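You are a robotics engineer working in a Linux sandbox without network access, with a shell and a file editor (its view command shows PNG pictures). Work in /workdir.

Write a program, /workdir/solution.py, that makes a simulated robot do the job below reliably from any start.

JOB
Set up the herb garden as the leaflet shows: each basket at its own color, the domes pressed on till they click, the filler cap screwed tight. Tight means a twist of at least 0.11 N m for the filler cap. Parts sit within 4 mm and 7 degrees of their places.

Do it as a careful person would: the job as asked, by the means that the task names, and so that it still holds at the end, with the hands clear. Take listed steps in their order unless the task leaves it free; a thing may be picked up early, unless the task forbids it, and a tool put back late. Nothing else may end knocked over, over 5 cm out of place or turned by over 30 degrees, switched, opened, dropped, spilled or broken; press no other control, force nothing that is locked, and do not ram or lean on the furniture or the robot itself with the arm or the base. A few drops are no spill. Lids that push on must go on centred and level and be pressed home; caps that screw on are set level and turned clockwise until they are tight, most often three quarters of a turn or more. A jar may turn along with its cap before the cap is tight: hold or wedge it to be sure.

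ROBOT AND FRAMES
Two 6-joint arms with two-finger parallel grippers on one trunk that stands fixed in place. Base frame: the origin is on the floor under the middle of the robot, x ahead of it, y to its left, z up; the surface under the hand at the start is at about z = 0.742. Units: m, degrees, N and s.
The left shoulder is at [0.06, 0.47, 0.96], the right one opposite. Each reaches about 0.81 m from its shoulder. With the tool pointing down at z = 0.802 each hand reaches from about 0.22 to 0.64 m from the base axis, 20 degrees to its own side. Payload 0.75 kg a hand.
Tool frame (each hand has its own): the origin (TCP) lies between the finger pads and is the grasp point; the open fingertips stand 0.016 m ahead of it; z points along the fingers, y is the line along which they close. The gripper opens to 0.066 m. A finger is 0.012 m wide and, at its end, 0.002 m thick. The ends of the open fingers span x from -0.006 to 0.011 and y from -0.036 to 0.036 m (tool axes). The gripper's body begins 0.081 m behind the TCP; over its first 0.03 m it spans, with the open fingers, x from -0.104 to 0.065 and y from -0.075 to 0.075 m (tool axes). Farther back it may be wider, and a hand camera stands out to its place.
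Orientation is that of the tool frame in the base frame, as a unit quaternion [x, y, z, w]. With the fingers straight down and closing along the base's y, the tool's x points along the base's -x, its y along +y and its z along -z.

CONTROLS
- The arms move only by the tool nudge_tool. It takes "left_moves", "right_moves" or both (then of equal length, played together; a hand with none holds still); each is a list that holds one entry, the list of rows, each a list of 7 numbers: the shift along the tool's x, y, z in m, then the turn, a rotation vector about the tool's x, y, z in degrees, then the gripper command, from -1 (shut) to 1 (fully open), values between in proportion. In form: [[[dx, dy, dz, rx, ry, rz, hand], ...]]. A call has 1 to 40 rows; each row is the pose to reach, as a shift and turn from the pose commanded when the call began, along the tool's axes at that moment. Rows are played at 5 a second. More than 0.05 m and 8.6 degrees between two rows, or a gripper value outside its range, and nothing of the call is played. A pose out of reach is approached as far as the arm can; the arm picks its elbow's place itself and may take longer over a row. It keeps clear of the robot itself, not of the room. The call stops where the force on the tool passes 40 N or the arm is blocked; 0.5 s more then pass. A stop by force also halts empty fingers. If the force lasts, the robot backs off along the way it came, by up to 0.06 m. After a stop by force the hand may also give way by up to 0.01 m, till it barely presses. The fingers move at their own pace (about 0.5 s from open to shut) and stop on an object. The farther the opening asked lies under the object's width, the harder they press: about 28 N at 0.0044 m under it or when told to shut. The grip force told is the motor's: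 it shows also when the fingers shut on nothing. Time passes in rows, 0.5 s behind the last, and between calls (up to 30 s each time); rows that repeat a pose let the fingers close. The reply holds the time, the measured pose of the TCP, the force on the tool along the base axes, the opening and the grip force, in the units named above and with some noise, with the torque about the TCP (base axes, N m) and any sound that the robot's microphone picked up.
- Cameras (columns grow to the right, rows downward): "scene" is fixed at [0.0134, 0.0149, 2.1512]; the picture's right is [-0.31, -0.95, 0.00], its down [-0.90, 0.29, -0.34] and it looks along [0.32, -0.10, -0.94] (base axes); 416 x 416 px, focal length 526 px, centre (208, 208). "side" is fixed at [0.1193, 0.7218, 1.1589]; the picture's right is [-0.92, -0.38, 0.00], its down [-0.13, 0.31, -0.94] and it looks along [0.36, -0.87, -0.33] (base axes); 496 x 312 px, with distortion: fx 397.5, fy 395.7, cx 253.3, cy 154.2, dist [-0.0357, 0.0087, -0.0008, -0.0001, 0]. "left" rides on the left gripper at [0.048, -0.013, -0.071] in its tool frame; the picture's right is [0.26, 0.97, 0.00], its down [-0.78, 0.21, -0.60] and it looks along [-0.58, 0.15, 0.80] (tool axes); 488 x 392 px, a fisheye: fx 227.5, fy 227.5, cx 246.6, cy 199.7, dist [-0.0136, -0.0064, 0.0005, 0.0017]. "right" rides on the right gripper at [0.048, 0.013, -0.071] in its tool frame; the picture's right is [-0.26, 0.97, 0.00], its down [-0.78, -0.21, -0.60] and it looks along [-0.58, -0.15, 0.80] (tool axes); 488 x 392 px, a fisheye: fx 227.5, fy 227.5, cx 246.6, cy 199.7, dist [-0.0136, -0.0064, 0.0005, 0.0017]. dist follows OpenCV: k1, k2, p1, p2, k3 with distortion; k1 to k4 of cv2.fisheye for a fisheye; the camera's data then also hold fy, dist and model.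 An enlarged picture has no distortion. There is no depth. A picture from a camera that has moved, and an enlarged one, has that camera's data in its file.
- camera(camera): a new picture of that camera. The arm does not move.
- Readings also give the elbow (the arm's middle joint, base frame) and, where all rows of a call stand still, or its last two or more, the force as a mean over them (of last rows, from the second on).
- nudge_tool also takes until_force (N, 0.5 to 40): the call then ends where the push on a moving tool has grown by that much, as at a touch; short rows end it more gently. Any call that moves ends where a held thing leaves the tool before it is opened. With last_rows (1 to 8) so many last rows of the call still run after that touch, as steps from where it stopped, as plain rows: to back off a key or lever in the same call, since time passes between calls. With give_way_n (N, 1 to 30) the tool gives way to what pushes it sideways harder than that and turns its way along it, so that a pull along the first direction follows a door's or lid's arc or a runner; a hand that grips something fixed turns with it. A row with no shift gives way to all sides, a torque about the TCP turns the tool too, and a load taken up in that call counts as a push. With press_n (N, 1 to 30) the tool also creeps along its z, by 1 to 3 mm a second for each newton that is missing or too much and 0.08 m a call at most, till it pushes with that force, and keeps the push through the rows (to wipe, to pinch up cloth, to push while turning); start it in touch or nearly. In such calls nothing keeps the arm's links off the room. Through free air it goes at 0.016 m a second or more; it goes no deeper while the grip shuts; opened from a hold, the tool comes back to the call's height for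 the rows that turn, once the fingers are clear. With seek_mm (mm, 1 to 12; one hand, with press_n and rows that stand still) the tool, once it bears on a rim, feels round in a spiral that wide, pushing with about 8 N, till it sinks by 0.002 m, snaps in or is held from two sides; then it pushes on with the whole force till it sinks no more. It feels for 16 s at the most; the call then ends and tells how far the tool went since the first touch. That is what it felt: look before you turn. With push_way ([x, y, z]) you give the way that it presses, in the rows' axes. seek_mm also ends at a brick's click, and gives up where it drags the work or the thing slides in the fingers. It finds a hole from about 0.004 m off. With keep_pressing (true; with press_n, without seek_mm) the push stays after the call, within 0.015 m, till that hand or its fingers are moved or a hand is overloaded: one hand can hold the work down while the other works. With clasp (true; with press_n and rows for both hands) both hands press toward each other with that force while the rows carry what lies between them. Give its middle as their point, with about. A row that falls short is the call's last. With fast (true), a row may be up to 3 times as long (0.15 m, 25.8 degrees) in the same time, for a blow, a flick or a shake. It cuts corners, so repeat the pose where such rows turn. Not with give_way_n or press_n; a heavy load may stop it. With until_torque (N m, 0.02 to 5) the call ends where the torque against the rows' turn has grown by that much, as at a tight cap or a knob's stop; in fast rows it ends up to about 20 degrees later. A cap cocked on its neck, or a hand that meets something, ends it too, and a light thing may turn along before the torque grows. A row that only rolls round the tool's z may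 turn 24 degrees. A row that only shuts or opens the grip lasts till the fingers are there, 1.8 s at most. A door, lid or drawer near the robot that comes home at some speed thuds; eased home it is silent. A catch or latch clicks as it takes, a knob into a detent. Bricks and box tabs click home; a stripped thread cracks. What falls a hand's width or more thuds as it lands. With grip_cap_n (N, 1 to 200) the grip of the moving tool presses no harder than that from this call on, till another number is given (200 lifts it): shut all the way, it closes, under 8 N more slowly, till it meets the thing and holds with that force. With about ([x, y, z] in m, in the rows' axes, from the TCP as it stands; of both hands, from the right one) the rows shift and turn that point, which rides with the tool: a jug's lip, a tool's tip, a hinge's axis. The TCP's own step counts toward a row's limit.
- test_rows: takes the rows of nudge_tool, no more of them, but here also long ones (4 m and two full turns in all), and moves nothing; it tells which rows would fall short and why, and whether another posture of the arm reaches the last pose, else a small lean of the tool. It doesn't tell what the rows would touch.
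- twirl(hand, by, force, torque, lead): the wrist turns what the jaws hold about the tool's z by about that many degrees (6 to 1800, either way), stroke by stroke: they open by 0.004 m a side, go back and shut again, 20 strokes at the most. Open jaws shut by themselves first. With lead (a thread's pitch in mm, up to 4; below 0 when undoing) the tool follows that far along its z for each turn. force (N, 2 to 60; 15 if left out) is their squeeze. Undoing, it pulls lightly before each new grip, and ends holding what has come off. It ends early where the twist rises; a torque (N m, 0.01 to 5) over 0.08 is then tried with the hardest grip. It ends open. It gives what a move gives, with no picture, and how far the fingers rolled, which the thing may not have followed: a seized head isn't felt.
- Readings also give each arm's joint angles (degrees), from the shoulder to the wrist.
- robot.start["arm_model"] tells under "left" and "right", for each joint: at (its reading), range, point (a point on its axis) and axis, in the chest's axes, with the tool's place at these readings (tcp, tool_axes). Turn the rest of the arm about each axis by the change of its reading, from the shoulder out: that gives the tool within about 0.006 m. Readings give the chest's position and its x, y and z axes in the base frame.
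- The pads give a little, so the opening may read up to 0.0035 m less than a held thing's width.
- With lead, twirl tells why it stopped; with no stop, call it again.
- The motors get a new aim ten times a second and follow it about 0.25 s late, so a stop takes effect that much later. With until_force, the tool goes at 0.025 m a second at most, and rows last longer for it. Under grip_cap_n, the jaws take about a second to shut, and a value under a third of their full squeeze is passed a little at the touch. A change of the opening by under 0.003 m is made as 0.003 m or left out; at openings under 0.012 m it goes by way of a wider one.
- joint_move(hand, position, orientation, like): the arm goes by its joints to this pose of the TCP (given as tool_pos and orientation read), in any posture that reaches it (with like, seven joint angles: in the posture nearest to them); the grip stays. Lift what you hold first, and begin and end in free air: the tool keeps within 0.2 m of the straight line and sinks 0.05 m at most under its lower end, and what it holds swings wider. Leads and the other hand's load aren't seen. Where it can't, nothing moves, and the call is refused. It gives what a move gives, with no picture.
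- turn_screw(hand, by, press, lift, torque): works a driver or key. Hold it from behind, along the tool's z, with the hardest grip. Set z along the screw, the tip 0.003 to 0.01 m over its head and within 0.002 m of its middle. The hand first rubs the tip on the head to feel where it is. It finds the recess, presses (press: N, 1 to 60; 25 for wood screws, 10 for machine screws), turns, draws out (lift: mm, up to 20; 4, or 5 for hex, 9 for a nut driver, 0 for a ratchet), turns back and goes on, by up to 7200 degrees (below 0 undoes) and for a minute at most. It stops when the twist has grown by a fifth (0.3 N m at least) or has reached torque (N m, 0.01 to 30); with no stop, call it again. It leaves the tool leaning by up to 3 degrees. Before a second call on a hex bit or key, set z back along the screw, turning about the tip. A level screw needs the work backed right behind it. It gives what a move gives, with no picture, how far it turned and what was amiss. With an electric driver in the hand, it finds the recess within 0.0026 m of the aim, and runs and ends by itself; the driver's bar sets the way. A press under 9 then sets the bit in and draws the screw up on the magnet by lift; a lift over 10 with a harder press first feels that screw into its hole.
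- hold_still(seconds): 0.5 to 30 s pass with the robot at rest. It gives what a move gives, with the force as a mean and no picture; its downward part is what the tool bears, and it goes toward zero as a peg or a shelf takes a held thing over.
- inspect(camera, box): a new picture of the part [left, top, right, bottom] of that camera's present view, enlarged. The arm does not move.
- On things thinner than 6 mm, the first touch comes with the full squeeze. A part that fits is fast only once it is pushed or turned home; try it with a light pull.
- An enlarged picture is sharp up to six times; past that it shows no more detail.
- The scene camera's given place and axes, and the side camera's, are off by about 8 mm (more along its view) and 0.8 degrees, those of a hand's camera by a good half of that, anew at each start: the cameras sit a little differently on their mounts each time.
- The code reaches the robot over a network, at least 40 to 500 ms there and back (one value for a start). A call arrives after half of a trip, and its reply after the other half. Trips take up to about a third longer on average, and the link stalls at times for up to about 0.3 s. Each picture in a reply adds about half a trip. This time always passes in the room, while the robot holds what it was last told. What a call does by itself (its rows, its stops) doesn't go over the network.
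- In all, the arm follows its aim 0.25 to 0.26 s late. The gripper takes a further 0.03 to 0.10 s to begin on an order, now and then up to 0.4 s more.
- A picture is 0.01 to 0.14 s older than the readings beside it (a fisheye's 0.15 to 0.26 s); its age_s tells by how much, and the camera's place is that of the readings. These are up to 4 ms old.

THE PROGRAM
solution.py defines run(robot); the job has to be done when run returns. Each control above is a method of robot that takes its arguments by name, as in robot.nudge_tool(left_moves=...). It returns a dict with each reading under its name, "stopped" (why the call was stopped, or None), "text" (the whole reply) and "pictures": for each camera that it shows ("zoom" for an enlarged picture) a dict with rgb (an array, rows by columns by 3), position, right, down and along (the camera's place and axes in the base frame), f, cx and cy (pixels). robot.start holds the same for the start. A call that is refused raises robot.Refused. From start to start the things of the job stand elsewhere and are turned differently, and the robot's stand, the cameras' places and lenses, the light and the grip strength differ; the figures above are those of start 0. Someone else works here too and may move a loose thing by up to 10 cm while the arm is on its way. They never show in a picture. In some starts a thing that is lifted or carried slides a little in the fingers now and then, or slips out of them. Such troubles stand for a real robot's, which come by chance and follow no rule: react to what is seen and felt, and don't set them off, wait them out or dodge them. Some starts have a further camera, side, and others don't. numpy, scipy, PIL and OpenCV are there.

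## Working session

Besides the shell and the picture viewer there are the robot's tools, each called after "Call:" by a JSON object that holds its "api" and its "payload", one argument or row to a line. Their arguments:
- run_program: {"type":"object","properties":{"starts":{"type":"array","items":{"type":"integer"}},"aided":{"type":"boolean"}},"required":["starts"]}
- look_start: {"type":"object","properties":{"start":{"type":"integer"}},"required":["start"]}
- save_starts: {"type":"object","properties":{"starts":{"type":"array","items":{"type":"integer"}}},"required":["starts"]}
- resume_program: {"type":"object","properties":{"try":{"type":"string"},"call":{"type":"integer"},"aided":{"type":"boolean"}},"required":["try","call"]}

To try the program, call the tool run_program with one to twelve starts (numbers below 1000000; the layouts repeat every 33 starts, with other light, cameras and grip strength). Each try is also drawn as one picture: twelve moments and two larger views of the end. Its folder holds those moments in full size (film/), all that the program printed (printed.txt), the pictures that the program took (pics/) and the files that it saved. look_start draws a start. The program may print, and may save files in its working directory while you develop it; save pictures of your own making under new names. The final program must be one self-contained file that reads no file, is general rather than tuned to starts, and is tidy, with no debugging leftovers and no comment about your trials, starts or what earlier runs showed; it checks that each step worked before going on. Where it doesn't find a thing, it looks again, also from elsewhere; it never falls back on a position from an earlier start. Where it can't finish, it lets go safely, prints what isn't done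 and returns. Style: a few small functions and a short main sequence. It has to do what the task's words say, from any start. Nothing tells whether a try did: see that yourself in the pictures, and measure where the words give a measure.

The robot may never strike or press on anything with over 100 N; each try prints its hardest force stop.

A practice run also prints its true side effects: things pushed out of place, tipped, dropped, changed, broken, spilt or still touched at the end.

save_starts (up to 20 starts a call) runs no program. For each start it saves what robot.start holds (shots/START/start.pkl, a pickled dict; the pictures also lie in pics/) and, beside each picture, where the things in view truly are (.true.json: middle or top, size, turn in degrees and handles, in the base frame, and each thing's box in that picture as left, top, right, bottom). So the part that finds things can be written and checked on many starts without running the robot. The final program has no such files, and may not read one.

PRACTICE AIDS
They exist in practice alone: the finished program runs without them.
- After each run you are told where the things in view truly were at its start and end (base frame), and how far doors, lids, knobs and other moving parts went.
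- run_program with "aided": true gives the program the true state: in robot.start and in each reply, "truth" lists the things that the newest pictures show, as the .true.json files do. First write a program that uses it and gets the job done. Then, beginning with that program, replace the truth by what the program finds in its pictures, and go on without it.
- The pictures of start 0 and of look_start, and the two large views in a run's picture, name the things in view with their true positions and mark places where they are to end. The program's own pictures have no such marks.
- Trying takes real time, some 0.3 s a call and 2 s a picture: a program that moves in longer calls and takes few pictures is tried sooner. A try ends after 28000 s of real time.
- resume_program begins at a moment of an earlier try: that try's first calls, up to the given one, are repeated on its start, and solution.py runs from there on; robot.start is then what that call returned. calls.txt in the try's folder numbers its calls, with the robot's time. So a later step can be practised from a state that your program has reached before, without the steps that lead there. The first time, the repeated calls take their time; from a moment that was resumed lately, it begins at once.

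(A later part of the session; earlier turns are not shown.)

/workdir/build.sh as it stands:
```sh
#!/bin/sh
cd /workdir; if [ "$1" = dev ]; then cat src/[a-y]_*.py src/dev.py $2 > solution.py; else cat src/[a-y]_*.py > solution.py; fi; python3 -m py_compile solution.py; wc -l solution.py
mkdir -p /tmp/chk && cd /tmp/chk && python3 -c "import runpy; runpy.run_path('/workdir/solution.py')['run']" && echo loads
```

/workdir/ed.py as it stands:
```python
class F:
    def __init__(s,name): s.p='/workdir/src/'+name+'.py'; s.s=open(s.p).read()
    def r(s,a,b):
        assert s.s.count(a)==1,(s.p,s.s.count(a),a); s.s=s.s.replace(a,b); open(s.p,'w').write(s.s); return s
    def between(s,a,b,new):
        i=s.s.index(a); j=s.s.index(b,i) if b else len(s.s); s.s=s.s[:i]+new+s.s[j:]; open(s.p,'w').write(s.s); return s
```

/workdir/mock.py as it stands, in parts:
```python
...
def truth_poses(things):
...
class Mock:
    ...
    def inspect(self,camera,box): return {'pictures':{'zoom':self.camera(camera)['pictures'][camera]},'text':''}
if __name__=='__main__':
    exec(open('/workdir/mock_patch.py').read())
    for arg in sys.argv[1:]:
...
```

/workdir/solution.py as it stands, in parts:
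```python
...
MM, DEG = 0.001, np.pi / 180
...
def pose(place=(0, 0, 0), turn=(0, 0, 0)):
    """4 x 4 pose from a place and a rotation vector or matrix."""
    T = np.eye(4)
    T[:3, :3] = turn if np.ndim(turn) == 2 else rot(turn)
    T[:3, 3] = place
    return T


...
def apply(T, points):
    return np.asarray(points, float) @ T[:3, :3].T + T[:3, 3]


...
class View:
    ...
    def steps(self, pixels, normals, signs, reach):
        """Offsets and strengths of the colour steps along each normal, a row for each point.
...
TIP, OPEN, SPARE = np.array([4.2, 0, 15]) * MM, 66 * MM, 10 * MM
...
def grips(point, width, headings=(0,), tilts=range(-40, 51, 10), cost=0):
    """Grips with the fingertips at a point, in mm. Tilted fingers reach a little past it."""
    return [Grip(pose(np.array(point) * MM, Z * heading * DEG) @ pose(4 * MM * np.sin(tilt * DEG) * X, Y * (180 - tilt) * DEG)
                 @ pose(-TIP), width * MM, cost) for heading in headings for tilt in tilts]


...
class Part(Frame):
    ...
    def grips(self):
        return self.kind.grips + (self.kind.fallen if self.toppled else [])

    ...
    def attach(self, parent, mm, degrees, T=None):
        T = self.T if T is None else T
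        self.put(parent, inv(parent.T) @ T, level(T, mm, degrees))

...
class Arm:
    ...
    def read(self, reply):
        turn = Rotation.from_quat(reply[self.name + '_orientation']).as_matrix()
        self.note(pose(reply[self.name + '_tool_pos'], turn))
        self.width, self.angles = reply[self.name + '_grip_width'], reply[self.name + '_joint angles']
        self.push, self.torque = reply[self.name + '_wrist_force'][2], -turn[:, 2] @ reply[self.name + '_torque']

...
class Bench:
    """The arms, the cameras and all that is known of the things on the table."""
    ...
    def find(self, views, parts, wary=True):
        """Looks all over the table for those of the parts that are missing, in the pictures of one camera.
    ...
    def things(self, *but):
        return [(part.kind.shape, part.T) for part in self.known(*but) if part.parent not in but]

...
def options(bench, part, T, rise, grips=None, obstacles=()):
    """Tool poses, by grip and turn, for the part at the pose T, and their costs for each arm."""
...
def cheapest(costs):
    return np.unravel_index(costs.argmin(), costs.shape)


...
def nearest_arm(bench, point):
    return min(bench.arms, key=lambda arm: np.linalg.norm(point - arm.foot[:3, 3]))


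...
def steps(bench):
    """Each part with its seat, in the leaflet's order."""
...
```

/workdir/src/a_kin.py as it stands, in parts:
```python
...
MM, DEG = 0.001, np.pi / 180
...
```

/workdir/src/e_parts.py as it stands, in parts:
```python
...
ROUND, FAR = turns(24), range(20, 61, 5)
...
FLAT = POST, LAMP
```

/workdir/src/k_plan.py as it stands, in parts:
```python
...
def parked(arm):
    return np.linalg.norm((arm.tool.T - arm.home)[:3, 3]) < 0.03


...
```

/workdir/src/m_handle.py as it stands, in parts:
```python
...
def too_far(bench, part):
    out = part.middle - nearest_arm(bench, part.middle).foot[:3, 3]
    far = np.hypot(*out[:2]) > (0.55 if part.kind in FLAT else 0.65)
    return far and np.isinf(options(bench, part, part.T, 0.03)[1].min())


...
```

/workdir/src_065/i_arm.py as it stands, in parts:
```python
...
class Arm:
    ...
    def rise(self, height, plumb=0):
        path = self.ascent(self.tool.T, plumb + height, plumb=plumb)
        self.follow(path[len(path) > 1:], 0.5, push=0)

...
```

```bash
cd /workdir; ls shots | wc -l; cat > t2.py <<'E'
import sys; sys.argv=sys.argv[:1]
exec(open('mock.py').read().split("if __name__")[0]); exec(open('mock_patch.py').read())
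for i in sorted(map(int,os.listdir('shots'))):
    LAYOUT=i%33; R=Mock(i); TR=truth_poses(LAY.things(LAYOUT))
    SHIFT=pose(np.r_[(truth_poses(LAY.things(i))['tank'][0]-TR['tank'][0])[:2,3],0])
    b=Bench(R); b.find(0,b.parts)
    for p,s in list(steps(b))[:-1]: p.attach(s.holder,1,1,s.T)
    t,c=options(b,b.lamp,b.lamp.T,.03); a,g,k=cheapest(c); out=b.lamp.middle-nearest_arm(b,b.lamp.middle).foot[:3,3]
    if c.min()>9: print(i,LAYOUT,'dist %.3f'%np.hypot(*out[:2]),'cost %.1f'%c.min(),'grip cost',b.lamp.grips[g].cost,'tip z %.0f'%(apply(b.lamp.grips[g].T,TIP)[2]/MM))
E
timeout 500 python3 t2.py 2>&1 | tail -30
```

```text
98
32 32 dist 0.703 cost 16.7 grip cost 4 tip z 14
65 32 dist 0.703 cost 16.7 grip cost 4 tip z 14
131 32 dist 0.703 cost 16.7 grip cost 4 tip z 14
2045 32 dist 0.703 cost 16.5 grip cost 4 tip z 14
```

```bash
cd /workdir && cat > t.py <<'E'
from ed import F
F('e_parts').r("""            + grips((0, 3, 12), 30.6, (90,), FAR, 3) + grips((0, 7, 14), 30.6, (90,), FAR, 4)
            + grips((0, 2, 15), 30.6, (90,), FAR, 8)
""","""            + grips((0, 3, 12), 30.6, (90,), FAR, 3)
""")
E
python3 t.py; cat >> mock_patch.py <<'E'
_drag=drag
def drag(b,p):
    L=[]; old=Arm.line
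    def rec(a,T,push=None): L.append(T); old(a,T,push)
    Arm.line=rec
    try: _drag(b,p)
    finally: Arm.line=old
    d=(L[-1]-L[0])[:3,3]; print('DRAG',p.name,d/MM,'tilt %.0f'%(np.arccos(-L[0][2,2])/DEG),end='|'); p.attach(b.table,1,1,pose(d)@p.T)
    for a in b.arms:
        if not parked(a): a.rise(.04)
E
cat > t2.py <<'E'
import sys; sys.argv=sys.argv[:1]
exec(open('mock.py').read().split("if __name__")[0]); exec(open('mock_patch.py').read())
for i in sorted(map(int,os.listdir('shots'))):
    LAYOUT=i%33; R=Mock(i); TR=truth_poses(LAY.things(LAYOUT))
    SHIFT=pose(np.r_[(truth_poses(LAY.things(i))['tank'][0]-TR['tank'][0])[:2,3],0])
    b=Bench(R); b.find(0,b.parts); S=list(steps(b))
    for p,s in S:
        if p.kind in FLAT:
            t,c=options(b,p,p.T,.03); a,g,k=cheapest(c); out=p.middle-nearest_arm(b,p.middle).foot[:3,3]
            if c.min()>8: print(i,LAYOUT,p.name,'dist %.3f'%np.hypot(*out[:2]),'cost %.1f'%c.min(),'grip cost',p.grips[g].cost,too_far(b,p))
        p.attach(s.holder,1,1,s.T)
E
timeout 250 python3 t2.py 2>&1 | tail -30 & V=1 timeout 280 python3 mock.py 32 131:20:0 131:-15:0 2>&1 | sed 's/.*|post /post /' | cut -c1-400; wait
```

```text
24 24 post dist 0.239 cost 22.6 grip cost 0 False
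32 32 lamp dist 0.703 cost inf grip cost 0 True
65 32 lamp dist 0.703 cost inf grip cost 0 True
131 32 lamp dist 0.703 cost inf grip cost 0 True
2037 24 post dist 0.239 cost 22.6 grip cost 0 False
2045 32 lamp dist 0.703 cost inf grip cost 0 True
post R20|DRAG lamp [-65.73 -24.08   0.  ] tilt 30|lamp R40|layout 32 t 1079 calls 403 pics 236 cpu 38
post R20|DRAG lamp [-65.96 -23.44   0.  ] tilt 35|lamp R50|layout 131:20:0 t 1096 calls 415 pics 240 cpu 36
post L20|lamp R50|layout 131:-15:0 t 1065 calls 397 pics 237 cpu 40
```

```bash
cd /workdir && ./build.sh && cp -r src src_076 && cp solution.py final_076.py; python3 -m pyflakes solution.py 2>&1 | head; awk 'length>128' solution.py | wc -l
```

```text
2195 solution.py
loads
python3.13: No module named pyflakes
0
```

Call:
{"api": "run_program", "payload": {
  "starts": [230,232,201,202,203,204,205,206,207,208,209,210]
}}

```text
start 230: the program ran to its end; ended at 1479 s after 814 calls; force stops 0; side effects: none; picture: runs/076_start230/film.png
truly, at the start (base frame, m): herb garden tank middle [0.524, 0.026, 0.768], turned -81.0 degrees; garden pump middle [0.555, -0.171, 0.758], turned 82.0 degrees; herb garden deck middle [0.305, 0.292, 0.751], turned -78.0 degrees; green pod basket middle [0.364, -0.168, 0.76], turned -88.0 degrees; peat sponge middle [0.586, 0.381, 0.763], turned -12.0 degrees; yellow pod basket middle [0.309, 0.057, 0.76], turned 90.0 degrees; peat sponge middle [0.416, -0.061, 0.763], turned -34.0 degrees; blue pod basket middle [0.47, -0.213, 0.76], turned -175.0 degrees; peat sponge middle [0.666, 0.207, 0.763], turned 101.0 degrees; purple pod basket middle [0.413, 0.028, 0.76], turned -88.0 degrees; peat sponge middle [0.347, -0.098, 0.763], turned 152.0 degrees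; orange pod basket middle [0.328, -0.03, 0.76], turned -103.0 degrees; peat sponge middle [0.386, -0.277, 0.763], turned 123.0 degrees; lamp post middle [0.537, -0.376, 0.743], turned -85.0 degrees; grow lamp middle [0.726, -0.245, 0.751], turned -102.0 degrees; filler cap middle [0.482, -0.325, 0.744], turned -4.0 degrees
truly, at the end (base frame, m): herb garden tank middle [0.523, 0.024, 0.768], turned -82.0 degrees; garden pump middle [0.524, 0.094, 0.764], turned -81.0 degrees; herb garden deck middle [0.511, 0.022, 0.811], turned -82.0 degrees; green pod basket middle [0.484, 0.133, 0.795], turned -5.0 degrees; peat sponge middle [0.483, 0.134, 0.801], turned -32.0 degrees; yellow pod basket middle [0.492, 0.076, 0.795], turned 112.0 degrees; peat sponge middle [0.5, 0.02, 0.801], turned -8.0 degrees; blue pod basket middle [0.5, 0.02, 0.795], turned 152.0 degrees; peat sponge middle [0.492, 0.076, 0.802], turned 123.0 degrees; purple pod basket middle [0.507, -0.038, 0.795], turned -73.0 degrees; peat sponge middle [0.506, -0.037, 0.801], turned 106.0 degrees; orange pod basket middle [0.517, -0.092, 0.795], turned -120.0 degrees; peat sponge middle [0.517, -0.092, 0.801], turned 73.0 degrees; lamp post middle [0.576, 0.031, 0.846], turned -82.0 degrees; grow lamp middle [0.528, 0.025, 0.913], turned -82.0 degrees; filler cap middle [0.558, -0.073, 0.815], turned -26.0 degrees
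filler cap: it is not where it was

start 232: the program ran to its end; ended at 1607 s after 890 calls; force stops 0; side effects: none; picture: runs/076_start232/film.png
truly, at the start (base frame, m): herb garden tank middle [0.467, 0.012, 0.773], turned -90.0 degrees; garden pump middle [0.592, -0.205, 0.763], turned 111.0 degrees; herb garden deck middle [0.291, 0.25, 0.755], turned -92.0 degrees; green pod basket middle [0.359, -0.219, 0.765], turned -141.0 degrees; peat sponge middle [0.318, -0.009, 0.768], turned -175.0 degrees; yellow pod basket middle [0.358, 0.057, 0.765], turned -2.0 degrees; peat sponge middle [0.522, 0.222, 0.768], turned -154.0 degrees; blue pod basket middle [0.348, -0.294, 0.765], turned -126.0 degrees; peat sponge middle [0.597, -0.021, 0.768], turned 35.0 degrees; purple pod basket middle [0.288, -0.115, 0.765], turned 132.0 degrees; peat sponge middle [0.37, -0.429, 0.768], turned 101.0 degrees; orange pod basket middle [0.255, -0.037, 0.765], turned -81.0 degrees; peat sponge middle [0.502, -0.192, 0.768], turned -126.0 degrees; lamp post middle [0.335, -0.361, 0.748], turned -95.0 degrees; grow lamp middle [0.559, -0.36, 0.755], turned 19.0 degrees; filler cap middle [0.429, -0.225, 0.748], turned -62.0 degrees
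truly, at the end (base frame, m): herb garden tank middle [0.464, 0.012, 0.773], turned -90.0 degrees; garden pump middle [0.475, 0.082, 0.769], turned -90.0 degrees; herb garden deck middle [0.452, 0.011, 0.815], turned -90.0 degrees; green pod basket middle [0.441, 0.123, 0.8], turned -111.0 degrees; peat sponge middle [0.439, 0.012, 0.806], turned 124.0 degrees; yellow pod basket middle [0.44, 0.067, 0.8], turned 2.0 degrees; peat sponge middle [0.442, 0.123, 0.806], turned -156.0 degrees; blue pod basket middle [0.439, 0.012, 0.8], turned -154.0 degrees; peat sponge middle [0.439, 0.066, 0.806], turned 8.0 degrees; purple pod basket middle [0.439, -0.046, 0.8], turned 88.0 degrees; peat sponge middle [0.441, -0.105, 0.806], turned 135.0 degrees; orange pod basket middle [0.441, -0.104, 0.8], turned -126.0 degrees; peat sponge middle [0.439, -0.046, 0.806], turned -96.0 degrees; lamp post middle [0.518, 0.012, 0.85], turned -90.0 degrees; grow lamp middle [0.47, 0.012, 0.917], turned -90.0 degrees; filler cap middle [0.486, -0.089, 0.819], turned -16.0 degrees
pump: stopped in row 6 (left hand): the held thing left the tool; the commanded pose is now the measured one
pump: it is not where it was
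dome: it has shifted too far in the fingers

start 201: the program ran to its end; ended at 1188 s after 702 calls; force stops 0; side effects: none; picture: runs/076_start201/film.png
truly, at the start (base frame, m): herb garden tank middle [0.475, -0.034, 0.779], turned 94.0 degrees; garden pump middle [0.449, -0.25, 0.769], turned -60.0 degrees; herb garden deck middle [0.285, 0.178, 0.761], turned -79.0 degrees; green pod basket middle [0.411, -0.324, 0.771], turned -53.0 degrees; peat sponge middle [0.363, -0.052, 0.774], turned -79.0 degrees; yellow pod basket middle [0.282, -0.027, 0.771], turned 74.0 degrees; peat sponge middle [0.618, -0.061, 0.774], turned 114.0 degrees; blue pod basket middle [0.428, -0.396, 0.771], turned 174.0 degrees; peat sponge middle [0.349, -0.119, 0.774], turned 6.0 degrees; purple pod basket middle [0.377, -0.167, 0.771], turned -86.0 degrees; peat sponge middle [0.329, -0.284, 0.774], turned 7.0 degrees; orange pod basket middle [0.314, -0.216, 0.771], turned -82.0 degrees; peat sponge middle [0.47, -0.447, 0.774], turned -80.0 degrees; lamp post middle [0.356, -0.458, 0.754], turned -84.0 degrees; grow lamp middle [0.665, -0.346, 0.761], turned -56.0 degrees; filler cap middle [0.492, -0.369, 0.754], turned -167.0 degrees
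truly, at the end (base frame, m): herb garden tank middle [0.475, -0.034, 0.779], turned 94.0 degrees; garden pump middle [0.469, -0.104, 0.775], turned -86.0 degrees; herb garden deck middle [0.489, -0.032, 0.821], turned 94.0 degrees; green pod basket middle [0.51, -0.143, 0.806], turned -32.0 degrees; peat sponge middle [0.493, 0.083, 0.812], turned -76.0 degrees; yellow pod basket middle [0.504, -0.088, 0.806], turned 48.0 degrees; peat sponge middle [0.51, -0.143, 0.812], turned -1.0 degrees; blue pod basket middle [0.502, -0.03, 0.806], turned 100.0 degrees; peat sponge middle [0.495, 0.026, 0.812], turned 28.0 degrees; purple pod basket middle [0.495, 0.027, 0.806], turned -127.0 degrees; peat sponge middle [0.501, -0.03, 0.812], turned -171.0 degrees; orange pod basket middle [0.492, 0.084, 0.806], turned -20.0 degrees; peat sponge middle [0.503, -0.088, 0.812], turned 103.0 degrees; lamp post middle [0.422, -0.038, 0.856], turned 94.0 degrees; grow lamp middle [0.469, -0.034, 0.923], turned 94.0 degrees; filler cap middle [0.448, 0.066, 0.825], turned 3.0 degrees
blue basket: it is not where it was

start 202: the program ran to its end; ended at 1422 s after 660 calls; force stops 0; side effects: none; picture: runs/076_start202/film.png
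truly, at the start (base frame, m): herb garden tank middle [0.465, -0.113, 0.772], turned -95.0 degrees; garden pump middle [0.245, -0.527, 0.762], turned -135.0 degrees; herb garden deck middle [0.32, 0.15, 0.754], turned -92.0 degrees; green pod basket middle [0.381, -0.32, 0.764], turned -117.0 degrees; peat sponge middle [0.306, -0.307, 0.767], turned 56.0 degrees; yellow pod basket middle [0.338, -0.096, 0.764], turned -90.0 degrees; peat sponge middle [0.305, -0.149, 0.767], turned -128.0 degrees; blue pod basket middle [0.284, -0.391, 0.764], turned 109.0 degrees; peat sponge middle [0.595, -0.096, 0.767], turned -30.0 degrees; purple pod basket middle [0.249, -0.208, 0.764], turned -106.0 degrees; peat sponge middle [0.594, -0.247, 0.767], turned 72.0 degrees; orange pod basket middle [0.246, -0.043, 0.764], turned -96.0 degrees; peat sponge middle [0.255, -0.108, 0.767], turned -63.0 degrees; lamp post middle [0.308, -0.466, 0.747], turned -95.0 degrees; grow lamp middle [0.531, -0.403, 0.754], turned -86.0 degrees; filler cap middle [0.402, -0.395, 0.747], turned -76.0 degrees
truly, at the end (base frame, m): herb garden tank middle [0.465, -0.114, 0.772], turned -95.0 degrees; garden pump middle [0.482, -0.045, 0.768], turned 85.0 degrees; herb garden deck middle [0.454, -0.112, 0.814], turned -95.0 degrees; green pod basket middle [0.451, 0.005, 0.799], turned -149.0 degrees; peat sponge middle [0.433, -0.222, 0.805], turned 69.0 degrees; yellow pod basket middle [0.446, -0.054, 0.799], turned -95.0 degrees; peat sponge middle [0.442, -0.11, 0.805], turned -129.0 degrees; blue pod basket middle [0.443, -0.11, 0.799], turned 139.0 degrees; peat sponge middle [0.451, 0.006, 0.805], turned -24.0 degrees; purple pod basket middle [0.437, -0.167, 0.799], turned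 -96.0 degrees; peat sponge middle [0.436, -0.166, 0.805], turned 107.0 degrees; orange pod basket middle [0.433, -0.223, 0.799], turned -84.0 degrees; peat sponge middle [0.445, -0.055, 0.805], turned -98.0 degrees; lamp post middle [0.519, -0.118, 0.849], turned 85.0 degrees; grow lamp middle [0.471, -0.114, 0.916], turned -95.0 degrees; filler cap middle [0.478, -0.214, 0.818], turned -66.0 degrees

start 203: the program ran to its end; ended at 1143 s after 683 calls; force stops 0; side effects: none; picture: runs/076_start203/film.png
truly, at the start (base frame, m): herb garden tank middle [0.426, -0.122, 0.764], turned -92.0 degrees; garden pump middle [0.364, -0.345, 0.754], turned -100.0 degrees; herb garden deck middle [0.285, 0.146, 0.746], turned -96.0 degrees; green pod basket middle [0.227, -0.33, 0.756], turned 122.0 degrees; peat sponge middle [0.536, -0.012, 0.759], turned 74.0 degrees; yellow pod basket middle [0.247, -0.061, 0.756], turned -58.0 degrees; peat sponge middle [0.311, -0.185, 0.759], turned -117.0 degrees; blue pod basket middle [0.248, -0.446, 0.756], turned -86.0 degrees; peat sponge middle [0.309, -0.307, 0.759], turned -175.0 degrees; purple pod basket middle [0.294, -0.242, 0.756], turned -3.0 degrees; peat sponge middle [0.223, -0.26, 0.759], turned 167.0 degrees; orange pod basket middle [0.228, -0.152, 0.756], turned 21.0 degrees; peat sponge middle [0.451, -0.337, 0.759], turned 107.0 degrees; lamp post middle [0.249, -0.514, 0.739], turned -85.0 degrees; grow lamp middle [0.598, -0.447, 0.746], turned -128.0 degrees; filler cap middle [0.405, -0.409, 0.739], turned -150.0 degrees
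truly, at the end (base frame, m): herb garden tank middle [0.427, -0.122, 0.764], turned -91.0 degrees; garden pump middle [0.441, -0.052, 0.76], turned 88.0 degrees; herb garden deck middle [0.416, -0.122, 0.806], turned -91.0 degrees; green pod basket middle [0.407, -0.007, 0.791], turned -47.0 degrees; peat sponge middle [0.406, -0.006, 0.797], turned 53.0 degrees; yellow pod basket middle [0.406, -0.065, 0.791], turned -50.0 degrees; peat sponge middle [0.406, -0.065, 0.797], turned -77.0 degrees; blue pod basket middle [0.405, -0.121, 0.791], turned -46.0 degrees; peat sponge middle [0.403, -0.18, 0.797], turned -179.0 degrees; purple pod basket middle [0.403, -0.179, 0.791], turned -6.0 degrees; peat sponge middle [0.404, -0.122, 0.797], turned -167.0 degrees; orange pod basket middle [0.402, -0.236, 0.791], turned 52.0 degrees; peat sponge middle [0.402, -0.236, 0.797], turned 123.0 degrees; lamp post middle [0.48, -0.123, 0.841], turned -91.0 degrees; grow lamp middle [0.433, -0.122, 0.908], turned -91.0 degrees; filler cap middle [0.446, -0.223, 0.81], turned -137.0 degrees

start 204: the program ran to its end; ended at 1546 s after 768 calls; force stops 0; side effects: none; picture: runs/076_start204/film.png
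truly, at the start (base frame, m): herb garden tank middle [0.43, -0.127, 0.765], turned -94.0 degrees; garden pump middle [0.23, -0.294, 0.755], turned 71.0 degrees; herb garden deck middle [0.279, 0.166, 0.747], turned -90.0 degrees; green pod basket middle [0.306, -0.277, 0.757], turned -8.0 degrees; peat sponge middle [0.399, -0.311, 0.76], turned 133.0 degrees; yellow pod basket middle [0.319, -0.046, 0.757], turned -88.0 degrees; peat sponge middle [0.576, -0.053, 0.76], turned 175.0 degrees; blue pod basket middle [0.283, -0.395, 0.757], turned -58.0 degrees; peat sponge middle [0.525, -0.187, 0.76], turned -92.0 degrees; purple pod basket middle [0.321, -0.107, 0.757], turned 84.0 degrees; peat sponge middle [0.548, -0.243, 0.76], turned -109.0 degrees; orange pod basket middle [0.229, -0.136, 0.757], turned -143.0 degrees; peat sponge middle [0.439, -0.398, 0.76], turned -177.0 degrees; lamp post middle [0.332, -0.527, 0.74], turned -101.0 degrees; grow lamp middle [0.609, -0.478, 0.747], turned 163.0 degrees; filler cap middle [0.356, -0.377, 0.74], turned 63.0 degrees
truly, at the end (base frame, m): herb garden tank middle [0.43, -0.128, 0.765], turned -94.0 degrees; garden pump middle [0.445, -0.058, 0.761], turned -93.0 degrees; herb garden deck middle [0.419, -0.126, 0.807], turned -94.0 degrees; green pod basket middle [0.415, -0.01, 0.792], turned 86.0 degrees; peat sponge middle [0.403, -0.181, 0.798], turned 99.0 degrees; yellow pod basket middle [0.411, -0.068, 0.792], turned -61.0 degrees; peat sponge middle [0.415, -0.01, 0.798], turned -144.0 degrees; blue pod basket middle [0.407, -0.124, 0.792], turned -22.0 degrees; peat sponge middle [0.411, -0.068, 0.798], turned -81.0 degrees; purple pod basket middle [0.403, -0.182, 0.792], turned 120.0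 degrees; peat sponge middle [0.407, -0.124, 0.798], turned -74.0 degrees; orange pod basket middle [0.4, -0.238, 0.792], turned -107.0 degrees; peat sponge middle [0.399, -0.238, 0.798], turned -172.0 degrees; lamp post middle [0.483, -0.131, 0.842], turned 86.0 degrees; grow lamp middle [0.435, -0.128, 0.909], turned -94.0 degrees; filler cap middle [0.445, -0.228, 0.811], turned 73.0 degrees
lamp: stopped in row 7 (right hand): the held thing left the tool; the commanded pose is now the measured one

start 205: the program ran to its end; ended at 1251 s after 650 calls; force stops 0; side effects: none; picture: runs/076_start205/film.png
truly, at the start (base frame, m): herb garden tank middle [0.441, -0.017, 0.77], turned -93.0 degrees; garden pump middle [0.56, -0.007, 0.76], turned 132.0 degrees; herb garden deck middle [0.28, 0.246, 0.753], turned -87.0 degrees; green pod basket middle [0.352, -0.26, 0.762], turned 11.0 degrees; peat sponge middle [0.276, -0.269, 0.765], turned 172.0 degrees; yellow pod basket middle [0.3, 0.019, 0.762], turned -117.0 degrees; peat sponge middle [0.356, -0.317, 0.765], turned 90.0 degrees; blue pod basket middle [0.24, -0.195, 0.762], turned 88.0 degrees; peat sponge middle [0.609, 0.072, 0.765], turned -126.0 degrees; purple pod basket middle [0.319, -0.104, 0.762], turned -4.0 degrees; peat sponge middle [0.251, -0.122, 0.765], turned -75.0 degrees; orange pod basket middle [0.244, -0.057, 0.762], turned -88.0 degrees; peat sponge middle [0.245, -0.367, 0.765], turned 30.0 degrees; lamp post middle [0.37, -0.363, 0.745], turned -87.0 degrees; grow lamp middle [0.622, -0.283, 0.753], turned -80.0 degrees; filler cap middle [0.456, -0.286, 0.746], turned -107.0 degrees
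truly, at the end (base frame, m): herb garden tank middle [0.44, -0.017, 0.77], turned -93.0 degrees; garden pump middle [0.455, 0.053, 0.766], turned 86.0 degrees; herb garden deck middle [0.428, -0.016, 0.813], turned -93.0 degrees; green pod basket middle [0.422, 0.097, 0.797], turned -111.0 degrees; peat sponge middle [0.415, -0.016, 0.803], turned 89.0 degrees; yellow pod basket middle [0.419, 0.042, 0.797], turned -99.0 degrees; peat sponge middle [0.412, -0.071, 0.803], turned 114.0 degrees; blue pod basket middle [0.416, -0.016, 0.797], turned -23.0 degrees; peat sponge middle [0.423, 0.097, 0.803], turned -100.0 degrees; purple pod basket middle [0.413, -0.072, 0.797], turned 36.0 degrees; peat sponge middle [0.419, 0.042, 0.803], turned -29.0 degrees; orange pod basket middle [0.411, -0.129, 0.797], turned -57.0 degrees; peat sponge middle [0.411, -0.129, 0.803], turned 77.0 degrees; lamp post middle [0.493, -0.02, 0.848], turned -93.0 degrees; grow lamp middle [0.445, -0.018, 0.915], turned -93.0 degrees; filler cap middle [0.456, -0.118, 0.817], turned -80.0 degrees

start 206: the program ran to its end; ended at 1647 s after 851 calls; force stops 0; side effects: none; picture: runs/076_start206/film.png
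truly, at the start (base frame, m): herb garden tank middle [0.545, 0.011, 0.769], turned 76.0 degrees; garden pump middle [0.303, -0.404, 0.759], turned 30.0 degrees; herb garden deck middle [0.382, 0.367, 0.751], turned -88.0 degrees; green pod basket middle [0.38, -0.074, 0.761], turned 165.0 degrees; peat sponge middle [0.707, 0.249, 0.764], turned -79.0 degrees; yellow pod basket middle [0.311, 0.071, 0.761], turned -83.0 degrees; peat sponge middle [0.411, -0.133, 0.764], turned 44.0 degrees; blue pod basket middle [0.354, -0.208, 0.761], turned -141.0 degrees; peat sponge middle [0.385, 0.073, 0.764], turned 147.0 degrees; purple pod basket middle [0.306, -0.105, 0.761], turned 24.0 degrees; peat sponge middle [0.372, 0.135, 0.764], turned -100.0 degrees; orange pod basket middle [0.284, -0.015, 0.761], turned -89.0 degrees; peat sponge middle [0.465, -0.383, 0.764], turned -174.0 degrees; lamp post middle [0.344, -0.343, 0.744], turned -97.0 degrees; grow lamp middle [0.581, -0.306, 0.751], turned -97.0 degrees; filler cap middle [0.485, -0.22, 0.744], turned -178.0 degrees
truly, at the end (base frame, m): herb garden tank middle [0.545, 0.011, 0.769], turned 76.0 degrees; garden pump middle [0.516, -0.055, 0.765], turned -104.0 degrees; herb garden deck middle [0.558, 0.008, 0.811], turned 76.0 degrees; green pod basket middle [0.541, -0.106, 0.796], turned 141.0 degrees; peat sponge middle [0.595, 0.116, 0.802], turned -94.0 degrees; yellow pod basket middle [0.554, -0.051, 0.796], turned -96.0 degrees; peat sponge middle [0.554, -0.05, 0.802], turned -98.0 degrees; blue pod basket middle [0.568, 0.006, 0.796], turned 8.0 degrees; peat sponge middle [0.569, 0.006, 0.802], turned 76.0 degrees; purple pod basket middle [0.582, 0.06, 0.796], turned 77.0 degrees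; peat sponge middle [0.582, 0.061, 0.802], turned -26.0 degrees; orange pod basket middle [0.596, 0.115, 0.796], turned -5.0 degrees; peat sponge middle [0.541, -0.107, 0.802], turned 11.0 degrees; lamp post middle [0.493, 0.024, 0.846], turned -104.0 degrees; grow lamp middle [0.539, 0.012, 0.913], turned 76.0 degrees; filler cap middle [0.55, 0.113, 0.815], turned -127.0 degrees
pump: it is not where it was
sponge: it does not show in its place
sponge: it does not show in its place
dome: it does not show in its place

start 207: the program ran to its end; ended at 1276 s after 745 calls; force stops 0; side effects: none; picture: runs/076_start207/film.png
truly, at the start (base frame, m): herb garden tank middle [0.492, -0.246, 0.776], turned -100.0 degrees; garden pump middle [0.635, -0.3, 0.766], turned 8.0 degrees; herb garden deck middle [0.365, 0.052, 0.759], turned -102.0 degrees; green pod basket middle [0.33, -0.404, 0.768], turned -109.0 degrees; peat sponge middle [0.556, -0.015, 0.771], turned -40.0 degrees; yellow pod basket middle [0.348, -0.181, 0.768], turned -6.0 degrees; peat sponge middle [0.606, -0.193, 0.771], turned 68.0 degrees; blue pod basket middle [0.344, -0.482, 0.768], turned -1.0 degrees; peat sponge middle [0.47, -0.427, 0.771], turned 83.0 degrees; purple pod basket middle [0.375, -0.255, 0.768], turned -81.0 degrees; peat sponge middle [0.63, -0.376, 0.771], turned -72.0 degrees; orange pod basket middle [0.282, -0.288, 0.768], turned -158.0 degrees; peat sponge middle [0.339, -0.343, 0.771], turned -98.0 degrees; lamp post middle [0.304, -0.625, 0.751], turned -79.0 degrees; grow lamp middle [0.558, -0.603, 0.759], turned 150.0 degrees; filler cap middle [0.414, -0.501, 0.752], turned -91.0 degrees
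truly, at the end (base frame, m): herb garden tank middle [0.492, -0.246, 0.776], turned -100.0 degrees; garden pump middle [0.517, -0.179, 0.772], turned -100.0 degrees; herb garden deck middle [0.481, -0.243, 0.819], turned -100.0 degrees; green pod basket middle [0.492, -0.128, 0.803], turned -66.0 degrees; peat sponge middle [0.492, -0.129, 0.809], turned 2.0 degrees; yellow pod basket middle [0.48, -0.185, 0.803], turned -14.0 degrees; peat sponge middle [0.479, -0.185, 0.809], turned -90.0 degrees; blue pod basket middle [0.47, -0.24, 0.803], turned 32.0 degrees; peat sponge middle [0.449, -0.352, 0.809], turned 26.0 degrees; purple pod basket middle [0.459, -0.296, 0.803], turned -60.0 degrees; peat sponge middle [0.46, -0.297, 0.809], turned -66.0 degrees; orange pod basket middle [0.45, -0.352, 0.803], turned 174.0 degrees; peat sponge middle [0.471, -0.241, 0.809], turned -112.0 degrees; lamp post middle [0.545, -0.256, 0.854], turned -100.0 degrees; grow lamp middle [0.497, -0.247, 0.921], turned -100.0 degrees; filler cap middle [0.495, -0.347, 0.823], turned -72.0 degrees
lamp: stopped in row 7 (right hand): the held thing left the tool; the commanded pose is now the measured one

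start 208: the program ran to its end; ended at 1161 s after 640 calls; force stops 0; side effects: none; picture: runs/076_start208/film.png
truly, at the start (base frame, m): herb garden tank middle [0.414, -0.152, 0.78], turned -102.0 degrees; garden pump middle [0.364, -0.498, 0.77], turned 177.0 degrees; herb garden deck middle [0.3, 0.152, 0.763], turned -100.0 degrees; green pod basket middle [0.216, -0.297, 0.772], turned 35.0 degrees; peat sponge middle [0.556, -0.149, 0.775], turned 78.0 degrees; yellow pod basket middle [0.302, -0.11, 0.772], turned -59.0 degrees; peat sponge middle [0.306, -0.179, 0.775], turned 85.0 degrees; blue pod basket middle [0.269, -0.401, 0.772], turned -122.0 degrees; peat sponge middle [0.54, -0.373, 0.775], turned 99.0 degrees; purple pod basket middle [0.198, -0.218, 0.772], turned 81.0 degrees; peat sponge middle [0.274, -0.329, 0.775], turned 134.0 degrees; orange pod basket middle [0.216, -0.159, 0.772], turned -103.0 degrees; peat sponge middle [0.503, -0.251, 0.775], turned 60.0 degrees; lamp post middle [0.227, -0.497, 0.755], turned -125.0 degrees; grow lamp middle [0.563, -0.523, 0.763], turned 143.0 degrees; filler cap middle [0.341, -0.393, 0.756], turned 65.0 degrees
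truly, at the end (base frame, m): herb garden tank middle [0.414, -0.152, 0.78], turned -102.0 degrees; garden pump middle [0.44, -0.087, 0.776], turned 78.0 degrees; herb garden deck middle [0.403, -0.149, 0.823], turned -102.0 degrees; green pod basket middle [0.416, -0.036, 0.807], turned -158.0 degrees; peat sponge middle [0.415, -0.036, 0.813], turned 82.0 degrees; yellow pod basket middle [0.405, -0.091, 0.807], turned -25.0 degrees; peat sponge middle [0.405, -0.092, 0.813], turned 148.0 degrees; blue pod basket middle [0.392, -0.147, 0.807], turned -101.0 degrees; peat sponge middle [0.368, -0.257, 0.813], turned 167.0 degrees; purple pod basket middle [0.379, -0.202, 0.807], turned 129.0 degrees; peat sponge middle [0.378, -0.203, 0.813], turned 154.0 degrees; orange pod basket middle [0.368, -0.257, 0.807], turned -65.0 degrees; peat sponge middle [0.391, -0.148, 0.813], turned 81.0 degrees; lamp post middle [0.466, -0.164, 0.857], turned -102.0 degrees; grow lamp middle [0.419, -0.153, 0.924], turned -102.0 degrees; filler cap middle [0.414, -0.254, 0.827], turned 67.0 degrees

start 209: the program ran to its end; ended at 1597 s after 887 calls; force stops 0; side effects: none; picture: runs/076_start209/film.png
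truly, at the start (base frame, m): herb garden tank middle [0.548, 0.122, 0.765], turned -79.0 degrees; garden pump middle [0.388, -0.085, 0.755], turned -74.0 degrees; herb garden deck middle [0.276, 0.302, 0.747], turned -86.0 degrees; green pod basket middle [0.387, -0.25, 0.757], turned -78.0 degrees; peat sponge middle [0.445, -0.097, 0.76], turned -144.0 degrees; yellow pod basket middle [0.299, 0.083, 0.757], turned -139.0 degrees; peat sponge middle [0.379, 0.066, 0.76], turned -106.0 degrees; blue pod basket middle [0.387, -0.16, 0.757], turned -96.0 degrees; peat sponge middle [0.525, -0.068, 0.76], turned 164.0 degrees; purple pod basket middle [0.311, -0.116, 0.757], turned -116.0 degrees; peat sponge middle [0.584, -0.079, 0.76], turned 146.0 degrees; orange pod basket middle [0.31, 0.016, 0.757], turned -76.0 degrees; peat sponge middle [0.33, -0.191, 0.76], turned 131.0 degrees; lamp post middle [0.383, -0.36, 0.74], turned -57.0 degrees; grow lamp middle [0.647, -0.284, 0.747], turned 162.0 degrees; filler cap middle [0.499, -0.154, 0.74], turned 95.0 degrees
truly, at the end (base frame, m): herb garden tank middle [0.545, 0.122, 0.765], turned -79.0 degrees; garden pump middle [0.542, 0.193, 0.761], turned 99.0 degrees; herb garden deck middle [0.531, 0.119, 0.807], turned -79.0 degrees; green pod basket middle [0.497, 0.229, 0.792], turned -18.0 degrees; peat sponge middle [0.53, 0.062, 0.798], turned -111.0 degrees; yellow pod basket middle [0.508, 0.173, 0.792], turned -113.0 degrees; peat sponge middle [0.497, 0.229, 0.798], turned -78.0 degrees; blue pod basket middle [0.519, 0.118, 0.792], turned -68.0 degrees; peat sponge middle [0.508, 0.173, 0.798], turned -169.0 degrees; purple pod basket middle [0.53, 0.062, 0.792], turned -92.0 degrees; peat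 sponge middle [0.519, 0.119, 0.798], turned 158.0 degrees; orange pod basket middle [0.543, 0.006, 0.792], turned -112.0 degrees; peat sponge middle [0.543, 0.007, 0.798], turned -39.0 degrees; lamp post middle [0.597, 0.133, 0.842], turned -79.0 degrees; grow lamp middle [0.55, 0.124, 0.909], turned -79.0 degrees; filler cap middle [0.584, 0.028, 0.811], turned 62.0 degrees
filler cap: it is not between the fingers
dome: it did not click

start 210: the program ran to its end; ended at 1156 s after 711 calls; force stops 0; side effects: none; picture: runs/076_start210/film.png
truly, at the start (base frame, m): herb garden tank middle [0.447, -0.126, 0.773], turned -94.0 degrees; garden pump middle [0.333, -0.06, 0.763], turned -167.0 degrees; herb garden deck middle [0.301, 0.149, 0.756], turned -96.0 degrees; green pod basket middle [0.311, -0.308, 0.765], turned -93.0 degrees; peat sponge middle [0.537, 0.065, 0.768], turned 61.0 degrees; yellow pod basket middle [0.27, -0.07, 0.765], turned -6.0 degrees; peat sponge middle [0.575, -0.022, 0.768], turned -15.0 degrees; blue pod basket middle [0.229, -0.379, 0.765], turned -87.0 degrees; peat sponge middle [0.346, -0.37, 0.768], turned 45.0 degrees; purple pod basket middle [0.288, -0.213, 0.765], turned 133.0 degrees; peat sponge middle [0.609, -0.218, 0.768], turned -61.0 degrees; orange pod basket middle [0.247, -0.136, 0.765], turned 80.0 degrees; peat sponge middle [0.245, -0.278, 0.768], turned -69.0 degrees; lamp post middle [0.315, -0.459, 0.748], turned -86.0 degrees; grow lamp middle [0.556, -0.468, 0.756], turned -95.0 degrees; filler cap middle [0.43, -0.335, 0.749], turned 93.0 degrees
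truly, at the end (base frame, m): herb garden tank middle [0.446, -0.126, 0.773], turned -94.0 degrees; garden pump middle [0.461, -0.057, 0.769], turned -94.0 degrees; herb garden deck middle [0.434, -0.124, 0.816], turned -94.0 degrees; green pod basket middle [0.429, -0.011, 0.8], turned 15.0 degrees; peat sponge middle [0.429, -0.011, 0.806], turned 53.0 degrees; yellow pod basket middle [0.427, -0.067, 0.8], turned -10.0 degrees; peat sponge middle [0.426, -0.068, 0.806], turned 29.0 degrees; blue pod basket middle [0.422, -0.123, 0.8], turned -50.0 degrees; peat sponge middle [0.416, -0.236, 0.806], turned 53.0 degrees; purple pod basket middle [0.417, -0.181, 0.8], turned 127.0 degrees; peat sponge middle [0.422, -0.123, 0.806], turned -40.0 degrees; orange pod basket middle [0.416, -0.236, 0.8], turned 104.0 degrees; peat sponge middle [0.417, -0.181, 0.806], turned -60.0 degrees; lamp post middle [0.499, -0.129, 0.85], turned 86.0 degrees; grow lamp middle [0.451, -0.126, 0.917], turned -94.0 degrees; filler cap middle [0.461, -0.226, 0.82], turned 60.0 degrees
```

```bash
cd /workdir; cat ends.py; ls runs/076_start230/film; python3 ends.py 76; cat > t2.py <<'E'
import numpy as np
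# tank(x,y,z,yaw) pump(x,y,z,yaw) deck(x,y,z,yaw) baskets g,y,b,p,o (x,y,z) post(x,y,z) lamp(x,y,z,yaw) cap(x,y,z)  in mm, from the reply of run 076
D={230:"523 24 768 -82|524 94 764 -81|511 22 811 -82|484 133 795|492 76 795|500 20 795|507 -38 795|517 -92 795|576 31 846|528 25 913 -82|558 -73 815",
232:"464 12 773 -90|475 82 769 -90|452 11 815 -90|441 123 800|440 67 800|439 12 800|439 -46 800|441 -104 800|518 12 850|470 12 917 -90|486 -89 819",
201:"475 -34 779 94|469 -104 775 -86|489 -32 821 94|510 -143 806|504 -88 806|502 -30 806|495 27 806|492 84 806|422 -38 856|469 -34 923 94|448 66 825",
202:"465 -114 772 -95|482 -45 768 85|454 -112 814 -95|451 5 799|446 -54 799|443 -110 799|437 -167 799|433 -223 799|519 -118 849|471 -114 916 -95|478 -214 818",
203:"427 -122 764 -91|441 -52 760 88|416 -122 806 -91|407 -7 791|406 -65 791|405 -121 791|403 -179 791|402 -236 791|480 -123 841|433 -122 908 -91|446 -223 810",
204:"430 -128 765 -94|445 -58 761 -93|419 -126 807 -94|415 -10 792|411 -68 792|407 -124 792|403 -182 792|400 -238 792|483 -131 842|435 -128 909 -94|445 -228 811",
205:"440 -17 770 -93|455 53 766 86|428 -16 813 -93|422 97 797|419 42 797|416 -16 797|413 -72 797|411 -129 797|493 -20 848|445 -18 915 -93|456 -118 817",
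206:"545 11 769 76|516 -55 765 -104|558 8 811 76|541 -106 796|554 -51 796|568 6 796|582 60 796|596 115 796|493 24 846|539 12 913 76|550 113 815",
207:"492 -246 776 -100|517 -179 772 -100|481 -243 819 -100|492 -128 803|480 -185 803|470 -240 803|459 -296 803|450 -352 803|545 -256 854|497 -247 921 -100|495 -347 823",
208:"414 -152 780 -102|440 -87 776 78|403 -149 823 -102|416 -36 807|405 -91 807|392 -147 807|379 -202 807|368 -257 807|466 -164 857|419 -153 924 -102|414 -254 827",
209:"545 122 765 -79|542 193 761 99|531 119 807 -79|497 229 792|508 173 792|519 118 792|530 62 792|543 6 792|597 133 842|550 124 909 -79|584 28 811",
210:"446 -126 773 -94|461 -57 769 -94|434 -124 816 -94|429 -11 800|427 -67 800|422 -123 800|417 -181 800|416 -236 800|499 -129 850|451 -126 917 -94|461 -226 820"}
def rel(p,h):
    a=np.radians(h[3]); d=np.array(p[:3])-h[:3]; return np.array([np.cos(a)*d[0]+np.sin(a)*d[1],-np.sin(a)*d[0]+np.cos(a)*d[1],d[2]])
for k,s in D.items():
    t,pu,de,*bs,po,la,ca=[list(map(float,q.split())) for q in s.split('|')]
    f=lambda p,h,xy:'%.1f/%+d'%(np.hypot(*(rel(p,h)[:2]-xy)),rel(p,h)[2])
    print(k,'pump',f(pu,t,(-70,11.5)),'deck',f(de,t,(0,-12.5)),'baskets',*[f(b,de,(57*(i-2),-12)) for i,b in enumerate(bs)],'post',f(po,t,(0,55)),'lamp',f(la,po+[t[3]],(0,-46)),'cap',f(ca,de,(100,33)),'turn',max(abs((q[3]-t[3]+90)%180-90) for q in (pu,de,la)))
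E
python3 t2.py
```

```text
"""ends.py run : last hand pictures after the lamp and the domes -> v/a.png"""
import sys,glob,cv2,mont,numpy as np
ims=[]
for d in sorted(glob.glob(f'runs/{int(sys.argv[1]):03d}_*')):
    im=cv2.imread(d+'/film.png')[600:,:640]; f=cv2.imread(sorted(glob.glob(d+'/film/*'))[-1])
    hsv=cv2.cvtColor(f,cv2.COLOR_BGR2HSV); m=(im[...,0]>200)&(im[...,1]<60)&(im[...,2]>200)
    ys,xs=np.nonzero(m); cx,cy=int(np.median(xs)),int(np.median(ys))
    c=cv2.resize(cv2.getRectSubPix(f,(130,110),(cx,cy)),None,fx=3,fy=3,interpolation=cv2.INTER_CUBIC); cv2.putText(c,d.split('start')[1],(3,18),0,.6,(0,255,255),2); ims.append(c)
mont.mont(ims,'v/a.png',4)
00_0s.png
01_53s.png
02_109s.png
03_190s.png
04_264s.png
05_407s.png
06_553s.png
07_763s.png
08_940s.png
09_1166s.png
10_1363s.png
11_1479s.png
230 pump 1.1/-4 deck 0.5/+43 baskets 0.8/-16 1.1/-16 0.9/-16 1.9/-16 2.1/-16 post 1.6/+78 lamp 2.5/+67 cap 0.7/+4 turn 1.0
232 pump 0.5/-4 deck 1.1/+42 baskets 2.2/-15 1.0/-15 1.4/-15 1.0/-15 1.4/-15 post 1.0/+77 lamp 2.0/+67 cap 1.0/+4 turn 0.0
201 pump 0.9/-4 deck 1.9/+42 baskets 2.2/-15 0.9/-15 1.6/-15 2.4/-15 1.8/-15 post 1.9/+77 lamp 1.4/+67 cap 1.2/+4 turn 0.0
202 pump 0.6/-4 deck 1.7/+42 baskets 2.6/-15 1.0/-15 1.3/-15 0.7/-15 1.8/-15 post 1.1/+77 lamp 2.2/+67 cap 0.5/+4 turn 0.0
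203 pump 1.3/-4 deck 1.5/+42 baskets 1.3/-15 1.0/-15 1.3/-15 0.2/-15 0.2/-15 post 2.0/+77 lamp 1.0/+67 cap 1.3/+4 turn 1.0
204 pump 1.7/-4 deck 1.9/+42 baskets 1.4/-15 0.3/-15 1.2/-15 0.1/-15 1.3/-15 post 2.0/+77 lamp 2.1/+67 cap 0.1/+4 turn 1.0
205 pump 0.7/-4 deck 0.6/+43 baskets 1.5/-16 0.5/-16 0.6/-16 0.3/-16 1.0/-16 post 1.9/+78 lamp 2.1/+67 cap 0.5/+4 turn 1.0
206 pump 1.3/-4 deck 0.9/+42 baskets 1.2/-15 2.0/-15 1.9/-15 1.5/-15 1.4/-15 post 1.4/+77 lamp 1.6/+67 cap 0.2/+4 turn 0.0
207 pump 1.5/-4 deck 1.6/+43 baskets 3.1/-16 0.9/-16 1.2/-16 1.1/-16 1.3/-16 post 1.2/+78 lamp 2.9/+67 cap 1.2/+4 turn 0.0
208 pump 1.1/-4 deck 1.3/+43 baskets 1.4/-16 1.9/-16 0.9/-16 0.5/-16 1.1/-16 post 1.9/+77 lamp 2.5/+67 cap 0.6/+4 turn 0.0
209 pump 0.9/-4 deck 1.8/+42 baskets 0.6/-15 0.5/-15 1.3/-15 1.2/-15 2.4/-15 post 2.1/+77 lamp 1.9/+67 cap 1.8/+4 turn 2.0
210 pump 1.4/-4 deck 1.2/+43 baskets 1.8/-16 1.2/-16 0.2/-16 1.4/-16 2.1/-16 post 2.0/+77 lamp 2.1/+67 cap 1.1/+4 turn 0.0
```

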